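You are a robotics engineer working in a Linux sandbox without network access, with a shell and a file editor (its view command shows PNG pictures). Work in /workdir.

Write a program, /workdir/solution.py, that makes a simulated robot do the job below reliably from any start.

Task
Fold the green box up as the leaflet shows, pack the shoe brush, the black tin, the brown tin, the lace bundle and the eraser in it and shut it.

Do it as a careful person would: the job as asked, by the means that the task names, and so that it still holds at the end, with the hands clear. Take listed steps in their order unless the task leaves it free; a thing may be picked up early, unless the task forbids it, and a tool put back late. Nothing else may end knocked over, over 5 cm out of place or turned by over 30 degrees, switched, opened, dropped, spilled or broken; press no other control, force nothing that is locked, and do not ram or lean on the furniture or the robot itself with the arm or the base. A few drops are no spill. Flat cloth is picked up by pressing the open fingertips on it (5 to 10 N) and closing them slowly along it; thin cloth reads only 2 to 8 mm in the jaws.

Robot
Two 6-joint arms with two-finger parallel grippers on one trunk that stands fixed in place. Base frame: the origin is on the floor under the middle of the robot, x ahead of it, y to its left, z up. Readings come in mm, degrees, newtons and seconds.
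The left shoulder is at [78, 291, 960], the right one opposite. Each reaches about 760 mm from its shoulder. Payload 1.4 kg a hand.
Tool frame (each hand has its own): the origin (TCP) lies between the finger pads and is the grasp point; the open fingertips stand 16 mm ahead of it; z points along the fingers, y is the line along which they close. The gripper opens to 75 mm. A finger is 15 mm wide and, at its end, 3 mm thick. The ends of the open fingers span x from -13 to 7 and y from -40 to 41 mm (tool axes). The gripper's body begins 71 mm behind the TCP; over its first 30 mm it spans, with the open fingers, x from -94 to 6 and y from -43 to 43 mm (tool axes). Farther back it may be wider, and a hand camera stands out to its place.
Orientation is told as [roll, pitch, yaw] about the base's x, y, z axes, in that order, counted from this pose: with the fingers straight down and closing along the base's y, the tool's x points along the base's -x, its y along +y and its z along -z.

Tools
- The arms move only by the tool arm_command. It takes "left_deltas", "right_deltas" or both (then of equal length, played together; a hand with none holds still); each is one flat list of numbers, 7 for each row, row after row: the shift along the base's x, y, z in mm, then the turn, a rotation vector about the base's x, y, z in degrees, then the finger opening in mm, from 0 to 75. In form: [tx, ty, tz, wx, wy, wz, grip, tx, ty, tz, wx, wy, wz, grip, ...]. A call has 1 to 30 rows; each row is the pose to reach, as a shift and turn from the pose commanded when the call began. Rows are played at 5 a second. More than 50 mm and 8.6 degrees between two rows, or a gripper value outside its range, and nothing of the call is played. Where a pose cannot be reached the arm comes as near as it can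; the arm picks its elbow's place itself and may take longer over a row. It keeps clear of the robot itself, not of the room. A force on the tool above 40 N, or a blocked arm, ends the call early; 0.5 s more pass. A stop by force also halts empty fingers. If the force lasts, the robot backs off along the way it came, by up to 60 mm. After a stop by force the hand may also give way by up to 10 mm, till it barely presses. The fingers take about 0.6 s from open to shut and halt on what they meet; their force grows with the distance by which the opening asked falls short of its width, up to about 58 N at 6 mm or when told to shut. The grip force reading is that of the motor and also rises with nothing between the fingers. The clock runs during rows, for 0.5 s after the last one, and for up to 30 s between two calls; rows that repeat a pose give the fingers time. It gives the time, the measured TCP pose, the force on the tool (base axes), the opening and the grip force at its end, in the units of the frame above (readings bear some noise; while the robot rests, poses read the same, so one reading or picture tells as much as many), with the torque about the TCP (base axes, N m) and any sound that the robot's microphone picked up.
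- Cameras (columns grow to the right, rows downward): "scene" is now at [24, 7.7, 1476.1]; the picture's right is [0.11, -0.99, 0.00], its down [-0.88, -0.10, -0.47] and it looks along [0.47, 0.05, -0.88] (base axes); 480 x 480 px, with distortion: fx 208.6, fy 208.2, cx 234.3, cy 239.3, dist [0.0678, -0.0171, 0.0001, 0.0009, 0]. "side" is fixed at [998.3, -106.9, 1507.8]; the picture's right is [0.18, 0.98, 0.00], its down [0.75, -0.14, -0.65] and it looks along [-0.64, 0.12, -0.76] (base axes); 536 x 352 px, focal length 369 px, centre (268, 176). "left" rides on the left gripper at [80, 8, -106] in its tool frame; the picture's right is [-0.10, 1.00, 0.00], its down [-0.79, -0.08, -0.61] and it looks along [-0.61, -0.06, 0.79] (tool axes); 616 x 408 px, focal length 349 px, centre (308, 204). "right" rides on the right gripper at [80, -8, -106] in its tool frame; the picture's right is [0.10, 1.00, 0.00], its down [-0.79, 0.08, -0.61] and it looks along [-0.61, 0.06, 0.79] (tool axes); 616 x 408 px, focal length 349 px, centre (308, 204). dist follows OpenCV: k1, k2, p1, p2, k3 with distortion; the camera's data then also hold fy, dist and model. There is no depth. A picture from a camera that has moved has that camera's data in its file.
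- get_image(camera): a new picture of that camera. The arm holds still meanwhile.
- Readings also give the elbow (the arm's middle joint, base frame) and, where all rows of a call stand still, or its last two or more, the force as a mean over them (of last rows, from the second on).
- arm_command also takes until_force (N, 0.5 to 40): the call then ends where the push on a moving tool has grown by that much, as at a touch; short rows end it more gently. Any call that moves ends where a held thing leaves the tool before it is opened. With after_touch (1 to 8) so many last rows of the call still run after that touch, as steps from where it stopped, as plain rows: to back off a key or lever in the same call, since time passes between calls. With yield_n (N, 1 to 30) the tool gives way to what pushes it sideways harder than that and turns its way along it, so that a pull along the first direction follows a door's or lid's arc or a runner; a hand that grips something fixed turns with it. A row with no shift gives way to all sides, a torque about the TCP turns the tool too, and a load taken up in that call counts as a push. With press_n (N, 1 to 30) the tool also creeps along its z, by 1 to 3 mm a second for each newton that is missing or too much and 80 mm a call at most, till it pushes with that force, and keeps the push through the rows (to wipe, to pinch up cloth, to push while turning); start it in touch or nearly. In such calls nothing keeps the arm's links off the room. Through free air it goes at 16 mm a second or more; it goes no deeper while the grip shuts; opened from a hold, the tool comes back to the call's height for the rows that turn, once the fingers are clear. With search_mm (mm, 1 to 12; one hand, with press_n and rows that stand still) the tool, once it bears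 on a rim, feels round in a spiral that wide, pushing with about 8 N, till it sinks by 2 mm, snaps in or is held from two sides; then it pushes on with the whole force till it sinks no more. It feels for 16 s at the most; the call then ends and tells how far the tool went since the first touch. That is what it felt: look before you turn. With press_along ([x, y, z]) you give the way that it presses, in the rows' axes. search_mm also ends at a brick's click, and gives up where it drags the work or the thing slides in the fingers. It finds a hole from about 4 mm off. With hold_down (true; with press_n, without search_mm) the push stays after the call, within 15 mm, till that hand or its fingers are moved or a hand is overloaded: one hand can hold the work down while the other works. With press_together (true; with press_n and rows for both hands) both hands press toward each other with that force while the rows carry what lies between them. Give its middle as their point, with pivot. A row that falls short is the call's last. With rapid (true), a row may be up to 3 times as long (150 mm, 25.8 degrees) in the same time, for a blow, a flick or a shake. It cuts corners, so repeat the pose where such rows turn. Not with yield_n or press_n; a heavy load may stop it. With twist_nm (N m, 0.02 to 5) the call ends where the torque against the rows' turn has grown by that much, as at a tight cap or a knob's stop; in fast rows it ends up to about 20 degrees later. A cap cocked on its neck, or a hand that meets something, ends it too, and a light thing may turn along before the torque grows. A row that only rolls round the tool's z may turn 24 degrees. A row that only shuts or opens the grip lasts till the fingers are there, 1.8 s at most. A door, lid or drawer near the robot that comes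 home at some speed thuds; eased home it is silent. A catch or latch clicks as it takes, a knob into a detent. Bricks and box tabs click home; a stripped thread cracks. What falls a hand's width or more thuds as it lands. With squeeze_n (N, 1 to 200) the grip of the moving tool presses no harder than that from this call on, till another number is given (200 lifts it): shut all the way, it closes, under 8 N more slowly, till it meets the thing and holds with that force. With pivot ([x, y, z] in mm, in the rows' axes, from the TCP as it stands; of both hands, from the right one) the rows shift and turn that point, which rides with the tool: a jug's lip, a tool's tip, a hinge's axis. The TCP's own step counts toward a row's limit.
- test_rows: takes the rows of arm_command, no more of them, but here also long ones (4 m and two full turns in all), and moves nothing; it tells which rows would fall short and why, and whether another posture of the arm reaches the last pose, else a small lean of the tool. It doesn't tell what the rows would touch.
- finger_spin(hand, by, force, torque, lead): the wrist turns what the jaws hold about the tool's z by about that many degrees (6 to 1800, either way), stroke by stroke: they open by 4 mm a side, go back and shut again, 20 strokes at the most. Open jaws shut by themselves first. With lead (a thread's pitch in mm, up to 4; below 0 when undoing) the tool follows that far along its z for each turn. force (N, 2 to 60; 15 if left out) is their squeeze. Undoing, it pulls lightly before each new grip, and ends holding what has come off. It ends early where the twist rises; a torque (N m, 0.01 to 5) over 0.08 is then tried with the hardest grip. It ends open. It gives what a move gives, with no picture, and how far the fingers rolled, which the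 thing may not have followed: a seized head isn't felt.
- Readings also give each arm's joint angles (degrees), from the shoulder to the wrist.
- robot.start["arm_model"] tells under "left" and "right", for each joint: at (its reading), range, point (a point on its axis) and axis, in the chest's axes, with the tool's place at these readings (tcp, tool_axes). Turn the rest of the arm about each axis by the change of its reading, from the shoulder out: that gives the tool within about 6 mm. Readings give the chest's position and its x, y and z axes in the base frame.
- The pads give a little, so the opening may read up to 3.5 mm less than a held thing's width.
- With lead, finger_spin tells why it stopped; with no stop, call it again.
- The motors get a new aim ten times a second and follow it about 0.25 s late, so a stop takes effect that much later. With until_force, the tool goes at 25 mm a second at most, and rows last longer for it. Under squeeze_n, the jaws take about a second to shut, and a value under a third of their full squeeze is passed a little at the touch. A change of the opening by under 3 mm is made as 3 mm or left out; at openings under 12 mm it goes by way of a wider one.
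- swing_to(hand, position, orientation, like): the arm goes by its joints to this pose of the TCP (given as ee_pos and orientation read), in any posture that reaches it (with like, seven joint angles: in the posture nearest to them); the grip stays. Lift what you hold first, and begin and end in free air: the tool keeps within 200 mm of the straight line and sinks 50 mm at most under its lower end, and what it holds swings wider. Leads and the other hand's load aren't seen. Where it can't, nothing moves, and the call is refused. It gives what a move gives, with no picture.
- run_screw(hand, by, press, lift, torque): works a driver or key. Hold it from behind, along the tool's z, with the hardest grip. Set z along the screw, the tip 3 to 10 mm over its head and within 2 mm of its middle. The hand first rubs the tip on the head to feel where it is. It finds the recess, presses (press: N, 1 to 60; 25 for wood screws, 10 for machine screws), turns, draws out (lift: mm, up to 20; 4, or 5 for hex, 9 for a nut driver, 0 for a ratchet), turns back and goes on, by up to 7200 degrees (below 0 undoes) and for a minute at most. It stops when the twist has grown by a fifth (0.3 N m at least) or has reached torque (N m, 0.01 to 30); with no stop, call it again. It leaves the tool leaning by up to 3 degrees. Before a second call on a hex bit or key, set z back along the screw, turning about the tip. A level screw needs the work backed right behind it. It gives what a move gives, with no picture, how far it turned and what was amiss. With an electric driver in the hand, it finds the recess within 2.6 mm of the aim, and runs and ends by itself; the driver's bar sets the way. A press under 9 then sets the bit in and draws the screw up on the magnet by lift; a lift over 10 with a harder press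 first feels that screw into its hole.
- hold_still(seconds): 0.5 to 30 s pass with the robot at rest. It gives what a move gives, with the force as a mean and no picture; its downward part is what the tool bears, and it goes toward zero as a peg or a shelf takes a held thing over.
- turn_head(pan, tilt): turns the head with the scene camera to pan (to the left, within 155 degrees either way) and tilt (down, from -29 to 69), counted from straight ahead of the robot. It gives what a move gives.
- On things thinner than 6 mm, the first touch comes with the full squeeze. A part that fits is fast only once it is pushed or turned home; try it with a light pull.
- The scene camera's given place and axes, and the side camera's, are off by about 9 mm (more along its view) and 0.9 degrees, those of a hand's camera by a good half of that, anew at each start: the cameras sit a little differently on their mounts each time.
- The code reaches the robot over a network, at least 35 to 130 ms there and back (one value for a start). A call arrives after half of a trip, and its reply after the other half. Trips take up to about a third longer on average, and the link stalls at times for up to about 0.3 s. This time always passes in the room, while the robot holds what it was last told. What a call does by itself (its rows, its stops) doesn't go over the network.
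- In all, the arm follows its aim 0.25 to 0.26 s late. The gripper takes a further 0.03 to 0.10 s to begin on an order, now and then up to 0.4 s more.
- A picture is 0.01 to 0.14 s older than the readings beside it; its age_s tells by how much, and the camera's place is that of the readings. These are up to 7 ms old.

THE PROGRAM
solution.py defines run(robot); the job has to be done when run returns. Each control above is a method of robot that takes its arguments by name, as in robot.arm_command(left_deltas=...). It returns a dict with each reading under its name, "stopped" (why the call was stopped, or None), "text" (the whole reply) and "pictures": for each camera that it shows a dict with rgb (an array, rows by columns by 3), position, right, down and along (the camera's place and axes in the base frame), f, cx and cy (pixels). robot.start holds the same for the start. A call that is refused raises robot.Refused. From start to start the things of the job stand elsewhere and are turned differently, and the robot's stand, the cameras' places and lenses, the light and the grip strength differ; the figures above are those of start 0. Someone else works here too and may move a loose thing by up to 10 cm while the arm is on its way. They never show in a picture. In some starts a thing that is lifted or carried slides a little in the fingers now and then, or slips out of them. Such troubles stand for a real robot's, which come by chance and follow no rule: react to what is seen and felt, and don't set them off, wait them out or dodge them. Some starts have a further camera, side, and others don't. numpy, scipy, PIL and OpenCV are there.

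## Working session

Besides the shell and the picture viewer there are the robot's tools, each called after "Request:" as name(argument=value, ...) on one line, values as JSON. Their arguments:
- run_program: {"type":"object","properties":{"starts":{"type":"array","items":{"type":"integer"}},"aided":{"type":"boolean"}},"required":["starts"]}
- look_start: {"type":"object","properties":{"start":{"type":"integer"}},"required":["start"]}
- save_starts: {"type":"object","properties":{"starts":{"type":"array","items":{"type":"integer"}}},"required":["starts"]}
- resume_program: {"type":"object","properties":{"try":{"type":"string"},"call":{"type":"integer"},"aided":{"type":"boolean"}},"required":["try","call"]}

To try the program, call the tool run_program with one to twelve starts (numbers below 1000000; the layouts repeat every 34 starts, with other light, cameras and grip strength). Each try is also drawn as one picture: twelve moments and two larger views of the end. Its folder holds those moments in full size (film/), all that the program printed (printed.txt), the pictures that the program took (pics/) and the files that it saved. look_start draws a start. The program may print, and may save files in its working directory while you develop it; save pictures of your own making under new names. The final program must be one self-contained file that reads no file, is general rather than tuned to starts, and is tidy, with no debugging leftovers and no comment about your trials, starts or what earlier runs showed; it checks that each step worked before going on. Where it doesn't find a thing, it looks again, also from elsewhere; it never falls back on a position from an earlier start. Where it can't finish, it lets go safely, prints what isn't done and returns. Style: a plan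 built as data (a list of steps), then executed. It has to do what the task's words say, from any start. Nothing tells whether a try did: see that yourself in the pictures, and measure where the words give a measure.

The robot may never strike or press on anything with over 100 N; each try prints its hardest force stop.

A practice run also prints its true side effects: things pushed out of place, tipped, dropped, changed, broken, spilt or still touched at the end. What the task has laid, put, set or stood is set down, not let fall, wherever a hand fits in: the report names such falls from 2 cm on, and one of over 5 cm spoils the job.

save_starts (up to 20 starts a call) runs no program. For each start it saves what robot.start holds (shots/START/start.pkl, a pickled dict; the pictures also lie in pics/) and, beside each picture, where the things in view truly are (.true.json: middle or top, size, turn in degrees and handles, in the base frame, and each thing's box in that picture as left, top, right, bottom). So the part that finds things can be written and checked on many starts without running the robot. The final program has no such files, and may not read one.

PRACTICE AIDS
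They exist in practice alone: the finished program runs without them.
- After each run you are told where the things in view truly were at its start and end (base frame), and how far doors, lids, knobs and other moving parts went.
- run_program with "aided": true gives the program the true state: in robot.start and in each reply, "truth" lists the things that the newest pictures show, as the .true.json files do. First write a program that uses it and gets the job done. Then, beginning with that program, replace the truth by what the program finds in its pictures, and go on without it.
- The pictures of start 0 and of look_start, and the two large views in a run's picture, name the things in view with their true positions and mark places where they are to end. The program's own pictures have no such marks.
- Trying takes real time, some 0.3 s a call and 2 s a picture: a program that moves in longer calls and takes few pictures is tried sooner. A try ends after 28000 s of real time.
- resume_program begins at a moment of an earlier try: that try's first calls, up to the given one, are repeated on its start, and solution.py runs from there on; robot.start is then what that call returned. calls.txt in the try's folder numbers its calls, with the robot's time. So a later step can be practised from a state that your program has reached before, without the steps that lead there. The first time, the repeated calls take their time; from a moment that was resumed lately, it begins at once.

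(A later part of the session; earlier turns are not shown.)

```bash
cd /workdir; cat src/j_job.py src/k_plan.py
```

```text
# ---------------------------------------------------------------- the steps

# Where the free hand may press the box down (u, v, height).
FRONT_SPOTS = [(u, v, CARD) for u in (-60, -20, 20, 60) for v in (-40, 0, 40)]
TRAY_SPOTS = [(u, v, CARD) for u in (-45, 0, 45) for v in (-35, 10)]
RIM_SPOTS = [(u, v, 54.5) for u in (-101.5, 101.5) for v in (-60, -30, 20)]
SHUT_SPOTS = [spot for spot in RIM_SPOTS if spot[1] < 0] + [(u, -89, 56) for u in (-90, -60, 60, 90)]


class Job(Packer):
    """The steps of the leaflet. Each leaves in `box` what it expects; a look afterwards tells how it went."""

    def __init__(self, robot):
        super().__init__(robot)
        self.felt = {"tabs": False, "box": False}   # whether these were heard or felt to go home

    def touch(self, hand):
        """Press on the blank's base in postures that differ much; gives the readings and the points of the tool that touch."""
        room, _, spots, turns = self.holds(hand, [(0, -50, CARD), (0, 50, CARD)], -9 * Z, [self.box])
        good = (room > room.max(initial=0) - 10) & (PRESSES[turns, 2, 2] < -.85)
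        holds, touches = list(zip(spots[good], turns[good])), []
        postures = [hand.posture(pressing(self.box, hold, height=40))[0] for hold in holds]
        for _ in range(2 * bool(holds)):
            i = cdist(postures, [hand.target]).argmax() if touches else cdist(postures, [hand.target]).argmin()
            self.travel({hand: (postures[i], 0)})
            with contextlib.suppress(Trouble):
                self.press({hand: holds[i]}, 9)
                touches.append((hand.actual() - hand.misreading(hand.read), PRESS_TIPS[holds[i][1]]))
            self.lift_off({hand: holds[i]})
        self.stand_back()
        return touches

    def measure(self):
        """Find the blank and the furniture, and measure the arms and the cameras on the blank."""
        self.note_furniture(self.find_box())
        views = {hand: self.study(hand) for hand in self.hands}
        self.stand_back()
        before, scene = self.box, self.picture("scene")
        if norm(settle(before, scene).where - before.where) > 5 or min(map(len, views.values())) < 5:
            raise Trouble("the blank was not seen well, or has been moved")
        self.box = calibrate(views, dict.fromkeys(self.hands, ()), before)
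        self.box = calibrate(views, {hand: self.touch(hand) for hand in self.hands}, before)
        locate(scene, self.box)
        eye, axes = scene.given
        self.head = (scene.eye - eye) @ axes, axes.T @ scene.axes
        self.note_furniture(scene)

    def get_ready(self):
        for _ in range(4):
            try:
                self.measure()
                self.see()
                return self.find_board()
            except Trouble as trouble:
                print(f"getting ready: {trouble}")
                self.back_off()
        raise Trouble("could not get ready")

    def start(self, make, spots, press, need=12):
        """Begin the best of some moves, after shifting the box if the hands have too little room where it stands."""
        moves = make(self.box)
        score, *choice = self.choose(moves, self.box.where, spots, press)
        if score < need:
            better, place = self.survey(moves, spots, press)
            if better > score + 3:
                self.shift(place)
                score, *choice = self.choose(make(self.box), self.box.where, spots, press)
        return self.begin(*choice, press)

    def shift(self, place):
        """Slide the flat blank to a place, or lead it there by a wall, with a new grip whenever the wrist runs out."""
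        if max(self.box.folds["left"], self.box.folds["right"]) < 70:
            self.slide(place)
            return self.look()
        for _ in range(4):
            here, course = self.box.where, self.course(place, 25)
            for share in (1, .6, .35):
                moves = carry_moves(self.box, [(where, {}) for where in course[:int(share * len(course)) + 2]])
                if self.choose(moves, here)[0] > 8:
                    break
            self.carry(moves)
            self.look()
            if share == 1:
                return

    def pinch(self, hand, move, thickness):
        self.work(hand, move.parts["meet"], 12)
        self.grasp(hand, 0, squeeze_n=200)
        if abs(hand.opening - thickness + 1) > thickness / 2.2:
            raise Trouble("the fingers did not get hold of the card")

    def let_go(self, hand, move):
        self.carrying, self.box = False, move.boxes[-1]
        self.work(hand, move.parts["open"], rest=3, squeeze_n=200)
        self.work(hand, move.parts["away"], 14)
        self.unhold()

    def carry(self, moves):
        hand, move = self.begin(*self.choose(moves, self.box.where)[1:])
        self.pinch(hand, move, 10 if "front" in move.touches else CARD)
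        self.carrying = True
        if len(move.parts["there"]) > 1:
            self.work(hand, move.parts["there"], 14)
            self.wait(8)
        self.work(hand, move.parts["back"], 14)
        self.let_go(hand, move)

    def lift(self, make, spots):
        hand, move = self.start(make, spots, 15, 14)
        count, shift = sum(part.startswith("lift") for part in move.parts), 0
        for stage in range(count):
            sink, lift = move.parts[f"sink {stage}"], move.parts[f"lift {stage}"]
            self.work(hand, sink, 8, shift)
            if sink[-1][3].any():
                shift -= hand.lag() * Z
            self.work(hand, move.parts[f"meet {stage}"], 8, shift)
            self.work(hand, lift, 5.5, shift)
            if stage == count - 1:
                self.insist(hand, lift[-1], shift)
                self.wait(8)
            elif norm(hand.lag()) > 24:
                raise Trouble("the finger slipped off the card's edge")
            self.work(hand, move.parts[f"ease {stage}"], 9, shift)
        self.box = move.boxes[-1]
        self.work(hand, move.parts["away"], 14)
        self.unhold()

    def insist(self, hand, waypoint, shift):
        """Push harder while the card holds the finger back."""
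        p, R, grip, wrench = waypoint
        for _ in range(3):
            force = norm(wrench[:3])
            behind = dot(hand.lag(), wrench[:3]) / force
            if behind < 3 or force > 12:
                break
            wrench = wrench * (1 + min(.4 * behind, 3.5) / force)
            self.work(hand, [(p, R, grip, wrench)], 5, shift, rest=2)

    def fold(self, make, spots, press, need=12):
        hand, move = self.start(make, spots, press, need)
        if "meet" in move.parts:
            self.pinch(hand, move, CARD)
        self.work(hand, move.parts["fold"], 9)
        self.wait(8)
        self.work(hand, move.parts["ease"], 12)
        self.let_go(hand, move)

    def start_side(self, name):
        hand, move = self.start(lambda box: span_moves(box, name), None, 0)
        self.work(hand, move.parts["press"], 4, rest=2)
        self.work(hand, move.parts["squeeze"], rest=7, squeeze_n=14)
        self.work(hand, move.parts["lift"], 5)
        self.wait(5)
        self.work(hand, move.parts["ease"])
        self.let_go(hand, move)

    def raise_side(self, name):
        inward = -PANELS[name][1][0]
        self.lift(lambda box: side_moves(box, name), [(inward * u, v, CARD) for u in (0, 40) for v in (-60, -20, 20, 60)])

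    def fold_ear(self, name):
        locked = self.box.folds["front"] > 80
        rows = (0, 50, 118, 190) if "front" in name else (0, -50) if locked else (0, -50, -118)
        spots = [(u, v, CARD) for u in (-65, -20, 20, 65) for v in rows] + (SHUT_SPOTS if locked else [])
        self.fold(lambda box: ear_moves(box, name), spots, 8)

    def raise_front(self, _):
        squeeze = (8.5, 7, 9.5, 6)[self.tried["front"] % 4]
        self.tried["front"] += 1
        self.lift(lambda box: front_moves(box, squeeze), FRONT_SPOTS)

    def roll_over(self, hand, push):
        """Push the front wall's flap over the ears, easing off each time that it catches on them."""
        self.work(hand, push[:13], 6)
        (p, R, grip, wrench), goal = push[11], 13
        for _ in range(20):
            self.work(hand, [push[goal]], 6)
            behind = -hand.lag()[2]
            if behind > 6.5:
                self.work(hand, [(p, R, grip, .3 * wrench)], 6)
            elif goal == len(push) - 1:
                return
            goal = min(goal + (behind < 11), len(push) - 1)
        raise Trouble("the flap does not get past the ears")

    def lock_front(self, _):
        hand, move = self.start(roll_moves, FRONT_SPOTS, 15)
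        if "push" in move.parts:
            self.roll_over(hand, move.parts["push"])
        self.work(hand, move.parts["roll"], 6)
        self.work(hand, move.parts["pinch"], 6, rest=4)
        for _ in range(2):
            if hand.opening > 10.5 or hand.lag()[2] < -8:
                self.work(hand, move.parts["sink"], 6, rest=4)
                self.work(hand, move.parts["pinch"], 6, rest=4)
        if not 6 < hand.opening < 18:
            raise Trouble("the fingers did not get hold of the front wall")
        self.box, other = move.boxes[-1], self.other(hand)
        self.unhold()
        ridge = self.helper(hand, move, self.box.where, {})[1]
        if not ridge:
            raise Trouble("the other hand finds no room to press the ridge")
        ridge = ridge.anew(self.box)
        self.travel({other: other.posture(ridge.ways[0])}, parking=False)
        for part in ("press", "harder", "press", "harder"):
            if not self.clicks:
                self.grasp(hand, 0)
                self.work(other, ridge.parts[part], 5, rest=3)
                self.grasp(hand, 20)
        self.felt["tabs"] = self.clicks > 0
        self.work(hand, move.parts["away"], 12)
        self.work(other, ridge.parts["away"], 10)

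    def tipping_plan(self, starts, brush=0):
        """The best score, start and move for tipping the tray from one of these places.

        A course gives the box's place at the start, when it is tipped and at the end: it slides meanwhile, so that
        neither the tray nor the lid nor the hand meets anything. The lid may brush things by so many mm as it springs up.
        """
        box, random = self.box, self.random
        progress, folds = tipping(box)
        shapes = [box.folded(f) for f in folds]

        def places(courses, steps):
            return interp1d(range(3), courses, axis=1)(progress[steps])

        def clear(courses):
            free = 25 - norm(np.diff(courses, axis=1, prepend=box.where + 0 * courses[:, :1]) * [1, 1, 2]).sum(1) / 100
            for k in range(len(shapes) - 1, -1 if len(starts) > 1 else 2, -1):
                good = free > 0
                free[good] = np.minimum(free[good], 3 * self.space([shapes[k]], places(courses[good], k), brush * (1 < progress[k] < 2)))
            return free

        def rate(courses, hand, move):
            scores = self.rate(hand, move, places(courses, np.clip(move.kept - 3, 0, len(shapes) - 1)))[0]
            return np.minimum(scores * .6 ** self.tried[move.name], clear(courses) if len(courses) < 99 else room)

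        legs = random.normal(size=(5000, 3, 3)) * [60, 80, 35] * random.uniform(size=(5000, 3, 1)) * [[0], [2], [1.5]]
        courses = random.choice(starts, 5000)[:, None] + np.cumsum(legs, 1)
        for leg, shape in enumerate((shapes[(progress <= 1).sum() - 1], shapes[-1]), 1):   # every other course is led over free places
            free = box.where + random.uniform(-1, 1, (12000, 3)) * [240, 300, 130]
            free = np.r_[free[self.space([shape], free) > 3], [box.where]]
            courses[::2, leg] = free[cKDTree(free * [1, 1, 3]).query(courses[::2, leg] * [1, 1, 3])[1]]
        room = clear(courses)
        courses, room = (part[np.argsort(-np.minimum(room, 12), kind="stable")[:250]] for part in (courses, room))
        moves = carry_moves(box, [(box.where, f) for f in folds], range(-45, 46, 15), (-60, -35, 0, 35, 60))
        for move in moves:
            move.kept = np.r_[0, 2:len(move.ways) - 2:2, len(move.ways) - 1]
        rated = [(rate(courses, hand, move), hand, move) for move in moves for hand in self.hands]
        found = []
        for scores, hand, move in sorted(rated, key=lambda r: -r[0].max())[:6]:
            course = courses[scores.argmax()]
            for size in (25, 20, 14, 10, 6, 4):
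                near = np.r_[[course], course + size * random.normal(size=(50, 3, 3)) * [1, 1, .4] * [[len(starts) > 1], [1], [1]]]
                scores = rate(near, hand, move)
                course = near[scores.argmax()]
            start, course = course[0], list(zip(places(course[None], slice(None))[0], folds))
            move = carrying(Box(*start, box.folds), course, *move.arguments[1:])
            found.append((min(scores.max(), self.choose([move], start)[0]), start, move))
        return max(found, key=lambda plan: plan[0])

    def raise_back(self, _):
        """Tip the tray onto its back wall, after shifting it if there is too little room for that where it stands."""
        score, _, move = self.tipping_plan(self.box.where[None])
        place = None
        for brush, need in ((0, 10), (15, 3), (30, 3)):
            if score < need:
                plan = self.tipping_plan(self.places(self.box.where, 190, 400), brush)
                if plan[0] > score + 3:
                    score, place, move = plan
        if place is not None:
            self.shift(place)
        self.carry([move.anew(self.box)])

    def raise_lid(self, _):
        hand, move = self.start(swing_moves, TRAY_SPOTS + RIM_SPOTS, 12)
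        self.work(hand, move.parts["push"], 14)
        self.wait(8)
        self.box = move.boxes[-1]
        self.work(hand, move.parts["ease"] + move.parts["away"], 16)
        self.unhold()

    def fold_wing(self, name):
        self.fold(lambda box: wing_moves(box, name), TRAY_SPOTS, 11, 9)

    def fold_tuck(self, _):
        self.fold(tuck_moves, TRAY_SPOTS + RIM_SPOTS, 12)

    def arrange(self, names):
        """Choose how the goods go into the tray, and shift the tray if the hands cannot fill it where it stands."""
        box = self.box
        choices = ARRANGEMENTS if len(names) == len(GOODS) else [self.arrangement]

        def plan(place, slots):
            return self.rate_arrangement(slots, names, Box(*place, box.folds)) - norm((place - box.where) * [1, 1, 3]) / 120, place, slots

        def best(plans):
            return max(plans, key=lambda plan: plan[0])

        here = there = best(plan(box.where, slots) for slots in choices)
        for size in (190, 190, 190, 60, 30):
            if there[0] < 17 - size / 100 and here[0] < 13.5:
                places = self.places(box.where if size > 100 else there[1], size, 200)[:20]
                there = best([there] + [plan(place, choices[i % len(choices)] if size > 100 else there[2]) for i, place in enumerate(places)])
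                there = best(plan(there[1], slots) for slots in choices)
        _, place, self.arrangement = there if there[0] > here[0] + .5 else here
        if place is not box.where:
            self.shift(place)

    def pack(self, name):
        self.find_goods([other for other in GOODS if other not in self.goods or other == name])
        self.furnish()
        if not self.packed(name):
            self.arrange([other for other in GOODS if other == name or not self.packed(other, 8)])
            self.put(name)

    def shut(self, _):
        hand, move = self.start(shut_moves, SHUT_SPOTS, 12)
        other = self.other(hand)
        try:
            for part in ("meet", "over", "hook", "enter", "down"):
                if part in move.parts:
                    self.work(hand, move.parts[part], 12 if self.hold else 7, rest=3, squeeze_n=13)
                if norm(hand.lag()) > 24:
                    raise Trouble("the lid does not follow the fingers")
                if part == "over":
                    self.box = move.boxes[move.held - 1]
                    self.unhold()
                    self.travel({other: self.aside(other, move.swept(hand), move.keys[4])}, parking=False)
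        except Trouble:
            if not self.hold and "hook" in move.parts:   # the open fingers let the lid come up before they leave it
                self.box = self.box.folded(dict(back=50, lid=50))
                parts = move.anew(self.box).parts
                self.grasp(hand, 75)
                self.work(hand, parts["over"][::-1] + parts["meet"] + parts["near"], 12)
            raise
        self.work(hand, move.parts["press"], 8, rest=2)
        self.wait(8)
        self.box, self.felt["box"] = move.boxes[-1], hand.lag()[2] > -8
        self.work(hand, move.parts["away"], 10, squeeze_n=200)

    def back_off(self):
        """Let go, and draw the hands back from what they touch; shut fingers that hold the box down leave last."""
        self.carrying = False
        for hand in sorted(self.hands, key=lambda hand: -hand.opening):
            if self.hold and hand is self.hold[0]:
                self.hold = None
            p, R = hand.pose(hand.actual())
            grip = min(hand.opening + 18, 75) if hand.opening > .8 or hand.grip else 0
            near = self.box and self.clearance(hand, hand.actual(), grip, self.box.blocks()) < 15
            for out in (unit(Z - 2 * R[:, 2]), -R[:, 2], Z) if near else ():
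                with contextlib.suppress(Trouble):
                    self.work(hand, [(p, R, grip, np.zeros(6))], rest=3, squeeze_n=200)
                    self.work(hand, [(p + 55 * out, R, grip, np.zeros(6))], 12)
                    break
        self.hold = None
# ---------------------------------------------------------------- the plan

# A folding step is done when each panel of its goal stands at least at that angle. Loose panels may be moved by it too,
# and it builds on the steps for the things that it needs.
Step = collections.namedtuple("Step", "words action thing goal loose needs", defaults=({}, [], []))
FRONT_EARS, BACK_EARS = ["right front ear", "left front ear"], ["right back ear", "left back ear"]
LID, WINGS = ["back", "lid", "tuck"], ["right wing", "left wing"]
PLAN = [
    *(step for side in ("right", "left") for step in (
        Step(f"bend the {side} side off the table", Job.start_side, side, {side: 5}),
        Step(f"raise the {side} side", Job.raise_side, side, {side: 82}, family(side)))),
    *(Step(f"fold the {ear} in", Job.fold_ear, ear, {ear: 78}) for ear in FRONT_EARS + BACK_EARS[:1]),
    Step("raise the front wall", Job.raise_front, "front", {"front": 35}, ["inner"], FRONT_EARS),
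    Step("roll the front wall over its ears and lock it", Job.lock_front, "tabs", {"front": 82}, ["inner"] + BACK_EARS),
    Step("fold the left back ear in", Job.fold_ear, BACK_EARS[1], {BACK_EARS[1]: 78}),
    Step("raise the back wall", Job.raise_back, "back", {"back": 22}, ["lid"] + BACK_EARS, BACK_EARS),
    Step("raise the lid", Job.raise_lid, "lid", {"lid": 11}, LID),
    *(Step(f"fold the {wing} in", Job.fold_wing, wing, {wing: 85}, LID) for wing in WINGS),
    Step("fold the tuck in", Job.fold_tuck, "tuck", {"tuck": 62}, LID),
    *(Step(f"pack the {name}", Job.pack, name) for name in GOODS),
    Step("shut the lid", Job.shut, "box", {"back": 80, "lid": 83}, LID + WINGS, [*WINGS, "tuck", *GOODS]),
]
ATTEMPTS = 8
SLACK = 8   # by so many degrees or mm a finished step may miss its goal before it is done again


def done(job, step, leeway):
    if step.thing in GOODS:
        return job.packed(step.thing, leeway)
    felt = job.felt.get(step.thing, True) or leeway > 1
    return felt and all(job.box.folds[name] >= least - leeway for name, least in step.goal.items())


def inspect(job, steps):
    """Look at what these steps were to bring about."""
    job.look([name for step in steps for name in step.goal], [name for step in steps for name in step.loose])
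    with contextlib.suppress(Trouble):
        job.find_goods([step.thing for step in steps if step.thing in GOODS])


def carry_out(job, step):
    """Try a step till a look shows that it is done, after making good what it builds on."""
    needs = [earlier for earlier in PLAN if earlier.thing in step.needs]
    for attempt in range(ATTEMPTS + 1):
        try:
            if attempt:
                inspect(job, [step])
            if done(job, step, max(attempt - 2, 0) if attempt < ATTEMPTS else SLACK):
                return
            if attempt == ATTEMPTS:
                break
            if needs and not (attempt and all(done(job, earlier, SLACK) for earlier in needs)):
                inspect(job, needs)
                for earlier in needs:
                    if not done(job, earlier, SLACK):
                        carry_out(job, earlier)
            step.action(job, step.thing)
        except Trouble as trouble:
            print(f"{step.words}: {trouble}")
            job.back_off()
    raise Trouble(f"could not {step.words}")


def run(robot):
    job, steps = Job(robot), list(PLAN)
    try:
        job.get_ready()
        while steps:
            carry_out(job, steps[0])
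            steps.pop(0)
    except (Trouble, robot.Refused) as trouble:
        print(f"Stopped: {trouble}. Not done: {'; '.join(step.words for step in steps)}.")
        job.back_off()
    with contextlib.suppress(Trouble, robot.Refused):
        job.stand_back()
```

```bash
cd /workdir; cat src/f_watching.py; sed -n '/^def settle/,$p' src/e_sight.py | head -150
```

```text
# ---------------------------------------------------------------- looking

BOARD = 9.0   # the thickness of the board on which the goods lie
LOST = .45    # a fit that finds a smaller share of the box's edges than this is not believed
PALM = np.array(list(itertools.product((-94, 6), (-45, 45), (-69, -100))), float)
# What stands around the work, from corner to corner in the table's axes: cloths, socks, shelf board, lasts and post.
SURROUNDINGS = np.array([[(-1200, 400, 0), (-745, 680, 52)], [(-240, 395, 0), (85, 660, 10)], [(25, -800, 220), (450, 200, 295)],
                         [(105, -800, 295), (450, 0, 380)], [(20, 160, -100), (65, 215, 900)]], float)


def shown(hand, a, points, blocks=()):
    """The share of these points that a hand's camera would show in each posture, past its fingers, the beam and the blocks."""
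    eyes, axes = hand.camera(a, hand.errors)
    local = (points - eyes[:, None]) @ axes
    right, down = np.moveaxis(local[..., :2] / np.maximum(local[..., 2:], 1), -1, 0)
    framed = (abs(right) < .82) & (down > -.55) & (down < np.where(abs(right) < .2, .25, -.08))
    return (framed & ~pierces(eyes[:, None], points, [BEAM, *blocks])).mean(1)


class Watcher(Body):
    """Finds out where things are, and how the arms and cameras are off."""

    def __init__(self, robot):
        super().__init__(robot)
        self.head = np.zeros(3), np.eye(3)   # how the scene camera truly sits on its mount
        self.random = np.random.default_rng(0)
        self.goods, self.board = {}, None    # for each of the goods: if it is in the tray, its place and its yaw
        self.woods = {name: [wood_samples(data["rgb"])] for name, data in robot.start["pictures"].items()}

    def picture(self, name):
        data = self.robot.get_image(camera=name)["pictures"][name]
        (eye, axes), balls = camera_pose(data), {hand.name: hand.balls(hand.actual(), hand.opening) for hand in self.hands}
        self.woods[name] = (self.woods[name] + [wood_samples(data["rgb"])])[:8]
        white = np.median(np.concatenate(self.woods[name] + [np.full((1, 3), 4.9, np.float32)]), 0)
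        if name == "scene":
            picture = Picture(data, eye + axes @ self.head[0], axes @ self.head[1], white, np.concatenate(list(balls.values())))
            picture.given, picture.doubt = (eye, axes), np.repeat([1.5, .1], 3)
            return picture
        hand = getattr(self, name)
        R = axes @ hand.mount[1].T
        hand.read = hand.angles(eye - R @ hand.mount[0], R)
        (eye, axes), (p, R) = hand.camera(hand.read, hand.errors), hand.pose(hand.read + hand.misreading(hand.read))
        balls[name][:HAND] = eye - 999 * axes[:, 2]
        parts = [p + points @ R.T for points in (*np.split(fingers(hand.opening), 2), PALM)]
        picture = Picture(data, eye, axes, white, np.concatenate(list(balls.values())), parts)
        picture.read = hand.read
        return picture

    def views(self, hand, targets, distances, margin):
        """The postures, clear of everything, in which a hand's camera looks at one of these points."""
        sight = PRESSES @ hand.mount[1] @ unit([0, -.25, 1])
        offsets = -apply(PRESSES, hand.mount[0]) - np.array(distances)[:, None, None] * sight
        p = (np.array(targets)[:, None, None] + offsets).reshape(-1, 3)
        turn = np.arange(len(p)) % len(PRESSES)
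        a, other = hand.solve(p, PRESSES[turn]), self.other(hand)
        a = a[(hand.room(a) > 10) & (sight[turn, 2] < -.55)]
        return a[self.clearance(hand, a, 75., self.box.blocks(), other.balls(other.actual(), other.opening)[None]) > margin]

    def stand_back(self):
        self.travel({hand: (np.r_[azimuth, hand.parked[1:]], 75) for hand, azimuth in zip(self.hands, (45, -25))})

    def find_box(self):
        """Find the flat blank and what stands around it, with the head turned if need be."""
        self.stand_back()
        pan, tilt = self.robot.start["head pan, tilt"]
        for turn in (0, 20, -20, 45):
            if turn:
                self.robot.turn_head(pan=pan + turn, tilt=tilt)
            picture = self.picture("scene")
            if boxes := find_blank(picture):
                self.box, pictures = boxes[0], []
                self.note_furniture(picture)
                for hand in self.hands:
                    self.lookout(hand, np.concatenate([box.rim()[::4] for box in boxes]))
                    pictures.append(self.picture(hand.name))
                self.box = max(boxes, key=lambda box: sum(locate(copy.copy(picture), box) for picture in pictures))
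                return picture
        raise Trouble("the blank is nowhere to be seen")

    def note_furniture(self, picture):
        rating, corner, axes = find_table(picture, self.box.origin)
        foot, turn = find_leaflet(picture, corner, axes)
        leaning_back = turn @ rot(-27 * X)
        self.table, self.head_place = (corner, axes), picture.eye
        self.room = [BEAM, MAST, (foot + leaning_back @ [0, 58, 148], leaning_back, np.array([212, 60, 150.]))]
        self.room += [(corner + axes @ (low + high) / 2, axes, (high - low) / 2) for low, high in SURROUNDINGS]
        self.furniture = self.room

    def inland(self, points):
        """How far points lie within the table's near edge and its right end."""
        corner, axes = self.table
        along, back, _ = np.moveaxis((points - corner) @ axes, -1, 0)
        return np.minimum(np.minimum(back, -along), np.minimum(along + 1000, 715 - back))

    def study(self, hand, count=9):
        """Pictures of the blank from postures that differ as much as possible, each located on the blank."""
        box = self.box
        self.stand_back()
        a = self.views(hand, box.place([(u, v, 0) for u in (-90, 0, 90) for v in (-130, 0, 130)]), (280, 340, 400), 55)
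        share = shown(hand, a, box.place(MARKS[MARK_CUT][::8]))
        a = a[share.argsort()[-max(len(a) // 2, 60):]]
        chosen = [hand.target]
        while len(chosen) <= min(count, len(a)):
            chosen.append(a[cdist(a * [1, 1, 1, .8, .8, .6], np.array(chosen) * [1, 1, 1, .8, .8, .6]).min(1).argmax()])
        pictures, chosen = [], chosen[1:]
        while chosen:
            goal = chosen.pop(cdist(chosen, [hand.target]).argmin())
            with contextlib.suppress(Trouble):
                self.travel({hand: (goal, 75)})
                picture = self.picture(hand.name)
                if locate(picture, box) > .6:
                    pictures.append(picture)
        return pictures

    def lookout(self, hand, points, variety=0., blocks=()):
        """Bring a hand to a near posture from which its camera shows most of these points past the blocks."""
        middle = points.mean(0)
        a = self.views(hand, [middle], (300, 370, 440), 45)
        aside = norm(cross(hand.chain(a)[0] - middle, unit(self.head_place - middle)))
        costs = abs((a - hand.target) * [1, 1, 1, .8, .7, .6]).max(1, initial=0) / 100 + .7 * ramp(aside, 200, 80)
        costs += variety * self.random.normal(size=len(a)) - (6 if blocks else 2.5) * shown(hand, a, points, blocks)
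        for goal in a[costs.argsort()[:3]]:
            with contextlib.suppress(Trouble):
                return self.travel({hand: (goal, 75)}, parking=False)

    def see(self, sought=(), loose=(), step=32, earlier=()):
        """Fit the box to a new picture from each camera; gives the share of its edges found, the folds' doubts and the pictures.

        Panels that are sought may stand at any angle, loose ones most likely near the one expected.
        """
        pictures = [*map(self.picture, ("left", "right", "scene")), *earlier]
        names = [name for name in PANELS if name in (*sought, *loose)]
        starts = [self.box, place_roughly(self.box, pictures, sought, step)]
        best = refine(starts, pictures, names, self.box)
        if best[0] < LOST + .08:   # it may have been turned, about the middle of its outline
            middle = self.box.rim().mean(0)
            starts = [Box(*(middle + yawed(turn) @ (self.box.origin - middle))[:2], self.box.yaw + turn, self.box.folds) for turn in range(0, 360, 30)]
            starts = [place_roughly(place_roughly(box, pictures, (), 64), pictures, names) for box in starts]
            best = max(best, refine(starts, pictures, names, self.box), key=lambda found: found[0])
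        share, box, doubts, pictures = best
        if share > LOST:
            beyond = max(box.folds["back"] - 90, 0)   # the back wall cannot pass its ears
            self.box = box.folded({"back": box.folds["back"] - beyond, "lid": box.folds["lid"] + beyond})
        return share, doubts, pictures

    def look(self, sought=(), loose=()):
        """Find out where the box is and how these panels stand; what is unclear or surprising is looked at from elsewhere too."""
        expected, more, earlier = self.box.folds, [], []
        for variety in (0, .3, .6):
            points = np.concatenate([self.box.rim()[::5]] + [self.box.on(name, PANELS[name][3]) for name in (*sought, *sought, *loose)])
            for hand in self.hands:
                self.lookout(hand, points, variety)
            self.box = self.box.folded(expected)
            share, doubts, pictures = self.see([*sought, *more], loose, 64 if variety else 32, earlier)
            unclear = [name for name in sought if doubts[name] > 4]
            surprised = any(abs(self.box.folds[name] - expected[name]) > 25 for name in PANELS)
            if share > LOST and not unclear and (variety or not surprised):
                return
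            earlier, more = (pictures[:2], []) if share > LOST else ([], list(PANELS)[1:] if variety else [])
        if share <= LOST:
            raise Trouble("the box is not seen clearly")
        self.box = self.box.folded({name: expected[name] for name in unclear if doubts[name] > 8})

    def glance(self):
        """With the hands at the box, make sure that it is still where it was."""
        before = self.box
        if self.see()[0] <= LOST or norm((self.box.where - before.where) * [1, 1, 3]) > 14:
            raise Trouble("the box has been moved")

    def in_tray(self, points):
        return (abs((points - self.box.origin) @ self.box.R)[..., :2] < PANELS["base"][3][2, :2]).all(-1)

    def lying(self, box=None):
        """The place and the yaw of each of the known goods; those in the tray go along with the box."""
        box = box or self.box
        return {name: (box.place(place), box.yaw + yaw) if inside else (place, yaw) for name, (inside, place, yaw) in self.goods.items()}

    def note_good(self, name, place, yaw):
        box = self.box
        self.goods[name] = (True, (place - box.origin) @ box.R, yaw - box.yaw) if self.in_tray(place) else (False, place, yaw)

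    def support(self, point):
        """The height of what lies under a point: the tray's base, the board or the table."""
        if self.in_tray(point):
            return TABLE + CARD
        return TABLE + BOARD * (not self.board or distances(point * [1, 1, 0] + TABLE * Z, [self.board]) < 1)

    def bare(self, points):
        """Whether a thing could lie at these points: in the tray, or on the table and clear of what stands around."""
        return self.in_tray(points) | (self.inland(points) > 25) & (distances(points, self.room[2:]) > 25)

    def spot(self, picture, name, near, size, least=.4, share=.9):
        """Note where one of the goods lies, if a picture shows it around a point, and that share of it at least."""
        rating, place, yaw = find_good(picture, name, near, size, self.bare)
        ray = place + np.mean(GOODS[name][2:]) * Z - picture.eye
        place = place + ray * (self.support(place) - place[2]) / ray[2]
        found = rating > least and picture.shows(outline(name, place, yaw) + GOODS[name][2] * Z, self.box.blocks()) > share
        if found:   # on wood, a thing's flank and shadow make it seem nearer
            self.note_good(name, place + 5 * unit(ray * [1, 1, 0]) * (not self.in_tray(place)), yaw)
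        return found

    def review(self, hand, names, variety=0.):
        """Look with a hand's camera at the places of these goods; gives those that are not seen near them."""
        points = np.concatenate([outline(name, *self.lying()[name])[::2] + 10 * Z for name in names])
        self.lookout(hand, points, variety, self.box.blocks())
        picture = self.picture(hand.name)
        return [name for name in names if not self.spot(picture, name, self.lying()[name][0], 40, .3)]

    def find_goods(self, names):
        """Look for goods where they were, then all over the table, with a hand's camera at one likely place after another."""
        unseen = [name for name in names if name in self.goods]
        for variety, hand in itertools.product((0, .5), sorted(self.hands, key=lambda hand: norm(hand.at() - self.box.origin))):
            unseen = unseen and self.review(hand, unseen, variety)
        hidden = [name for name in unseen if self.goods[name][0]]   # these stay in the tray unless they are plainly elsewhere
        names = unseen + [name for name in names if name not in self.goods]
        if not names:
            return
        self.goods = {name: where for name, where in self.goods.items() if name not in names or name in hidden}
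        (corner, axes), scene = self.table, self.picture("scene")
        hints = [find_good(scene, name, corner + axes @ [-400, 250, 5], 520, self.bare)[1] for name in names]
        places = [self.board[0]] if self.board else []
        places += [np.median(hints, 0), self.box.origin] + [corner + axes @ [along, 200, 5] for along in (-170, -400, -700)]
        for count, (variety, middle, hand) in enumerate(itertools.product((0, .5), places, (self.right, self.left))):
            self.lookout(hand, grid(middle + 15 * Z, 110, 55).reshape(-1, 3), variety, self.box.blocks())
            picture = self.picture(hand.name)
            names = [name for name in names if not self.spot(picture, name, middle, 190, .5 if name in hidden else .4)]
            if set(names) <= set(hidden if count > 4 else ()):
                return
        raise Trouble(f"the {names[0]} is nowhere to be seen")

    def furnish(self, but=None):
        """Count the board and the goods outside the tray as furniture."""
        self.furniture = self.room + [self.board] + [as_block(name, place, yaw, 5) for name, (inside, place, yaw) in self.goods.items()
                                                     if not inside and name != but]

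    def find_board(self):
        """The board lies under the goods, and the brush lies across it."""
        self.find_goods(list(GOODS))
        middle, axes = np.mean([place for place, _ in self.lying().values()], 0), yawed(self.lying()["shoe brush"][1])
        self.board = np.r_[middle[:2], TABLE + BOARD / 2], axes, np.array([96, 151, BOARD / 2])
        self.furnish()
def settle(box, picture):
    return fit(place_roughly(box, [picture], step=4), [copy.copy(picture)], freedom(20, 5), (4, 4, 3, 3, 2, 2))[0]


# The table's own axes begin at its near right corner and run to the right and away from the robot.
TABLE_OUTLINE = np.array([(-1000, 0), (0, 0), (0, 345), (165, 345), (165, 715), (-100, 715)])


def woodiness(picture):
    r, g, b = picture.colours
    return ramp(r - b, .16, .32) * ramp(g, -.6, -.3)


def find_table(picture, near):
    """The place and the axes of the table's near right corner."""
    wood = from_above(picture, 2 * woodiness(picture) - 1, grid(near, 1000, 5))
    strips = [(wood, band(a, b, 25 * side), side) for side in (-1, 1) for a, b in zip(TABLE_OUTLINE, TABLE_OUTLINE[1:])]
    rating, (x, y, yaw) = match(strips, near, 5, np.arange(-130, 20, 3.))
    return rating, np.array([x, y, TABLE]), yawed(yaw)


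def find_leaflet(picture, corner, axes):
    """The place and the axes of the middle of the leaflet's foot."""
    r, g, b = picture.colours
    near = corner + axes @ [-500, 400, 0]
    white, wood = (from_above(picture, 2 * layer - 1, grid(near, 360, 4))
                   for layer in (ramp(r - b, .25, .12) * ramp(g, -.1, .1), woodiness(picture)))
    foot = band((-210, 0), (210, 0), 30)
    x, y, yaw = match([(wood, band((-240, -22), (240, -22), 60), 1), (white, foot, 1), (wood, foot, -1)],
                      near, 4, atan2(axes[1, 0], axes[0, 0]) + np.arange(-21, 22, 3.))[1]
    return np.array([x, y, TABLE]), yawed(yaw)


# The length, width and height of each of the goods, and the height from which on it shows its colour.
GOODS = {"shoe brush": (110, 34, 23, 20), "black tin": (55, 55, 20, 0), "brown tin": (55, 55, 20, 8),
         "lace bundle": (74, 24, 17, 2), "eraser": (50, 30, 20, 0)}


def outline(name, place, yaw):
    """Points around the foot of one of the goods."""
    length, width = GOODS[name][:2]
    turns = np.arange(0, 360, 30.)
    points = np.c_[cos(turns), sin(turns), 0 * turns]
    if length != width:
        points = np.clip(2 * points, -1, 1)
    return place + points * [length / 2, width / 2, 0] @ yawed(yaw).T


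def as_block(name, place, yaw, margin=0):
    half = np.array(GOODS[name][:3]) / 2
    return place + half * Z, yawed(yaw), half * ([.9, .9, 1] if half[0] == half[1] else 1) + margin


def likeness(picture, name, near):
    """How much each pixel looks like one of the goods, and like the wood or the card that it may lie on.

    Brightness counts against that of the surroundings, as seen at about the distance of a point; card is darker than wood.
    """
    (r, g, b), scale = picture.colours, picture.f / norm(near - picture.eye)
    wood = ramp(abs(r - g - .17), .14, .08) * ramp(abs(g - b - .36), .24, .16)
    ground, window = np.maximum(wood, picture.green) * picture.clear, (int(110 * scale),) * 2
    red, green = (layer - cv2.blur(even * ground, window) / (cv2.blur(ground, window) + 1e-3)
                  for layer, even in ((r, r), (g, g + picture.green)))
    if name == "shoe brush":
        return ramp(red, 0, .35) * wood, ground
    if name == "black tin":
        layer = ramp(green, -.2, -.65) * ramp(abs(r - g - .04), .24, .16)
    elif name == "brown tin":
        layer = ramp(r - g, .22, .36) * ramp(g - b, .22, .34) * ramp(green, .2, 0)
    elif name == "lace bundle":
        label = ramp(green, 0, .2) * ramp(abs(r - b - .1), .22, .14) * ramp(r - g, -.1, -.03)
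        layer = np.maximum(ramp(r - g, .25, .42) * ramp(g - b, .38, .28), .6 * label)
    else:
        layer = ramp(g - b, .45, .65) * ramp(r - g, .42, .32) * ramp(r - g, -.1, 0)
    return cv2.morphologyEx(layer, cv2.MORPH_CLOSE, np.ones((2 * int(4 * scale) + 1,) * 2)), ground


def find_good(picture, name, near, size, possible):
    """How well one of the goods stands out on all sides, somewhere around a point on its support; its place and yaw."""
    length, width, *heights = GOODS[name]
    scale, (layer, ground), round_one = 2 if size < 200 else 4, likeness(picture, name, near), length == width
    inside, yaws = np.array([length, width]) * (.8 if round_one else .92), np.arange(0, 90, 30.) if round_one else np.arange(0, 180, 9.)

    def mean(plane, sides):
        return cv2.blur(plane, tuple(2 * np.int32(sides[::-1] / scale / 2) + 1), borderType=cv2.BORDER_CONSTANT)

    def rate(points):
        plane = np.minimum(*(from_above(picture, layer, points + height * Z) for height in heights))
        seen, under = (from_above(picture, part, points + heights[0] * Z) for part in (1, ground))
        around = [np.roll(mean(plane + .4 * (1 - seen), np.where(np.arange(2) == axis, 10, inside)), side * round((extent / 2 + 9) / scale), axis)
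                  for axis, extent in enumerate((length, width)) for side in (-1, 1)]
        lies = ramp(mean(under, inside + 60) / (mean(seen, inside + 60) + .01), .3, .45) * (norm(points - near) < size)
        contrast = mean(plane, inside) - np.mean(around, 0)
        return (contrast - .6 * (np.max(around, 0) - np.mean(around, 0))) * lies, contrast

    places = np.array([grid(near, size + length / 2 + 20, scale, yaw) for yaw in yaws])
    ratings, contrasts = np.stack([rate(points) for points in places], 1)
    ratings[ratings > .1] *= possible(places[ratings > .1])
    close = norm(places - places.reshape(-1, 3)[ratings.argmax()]) < 30
    contrasts, places, yaws = contrasts[close], places[close], yaws[close.nonzero()[0]]
    weights = np.maximum(contrasts - contrasts.max() + .08, 0) * (norm(places - places[contrasts.argmax()]) < 20)
    return ratings.max(), weights @ places / weights.sum(), atan2(weights @ sin(2 * yaws), weights @ cos(2 * yaws)) / 2
```

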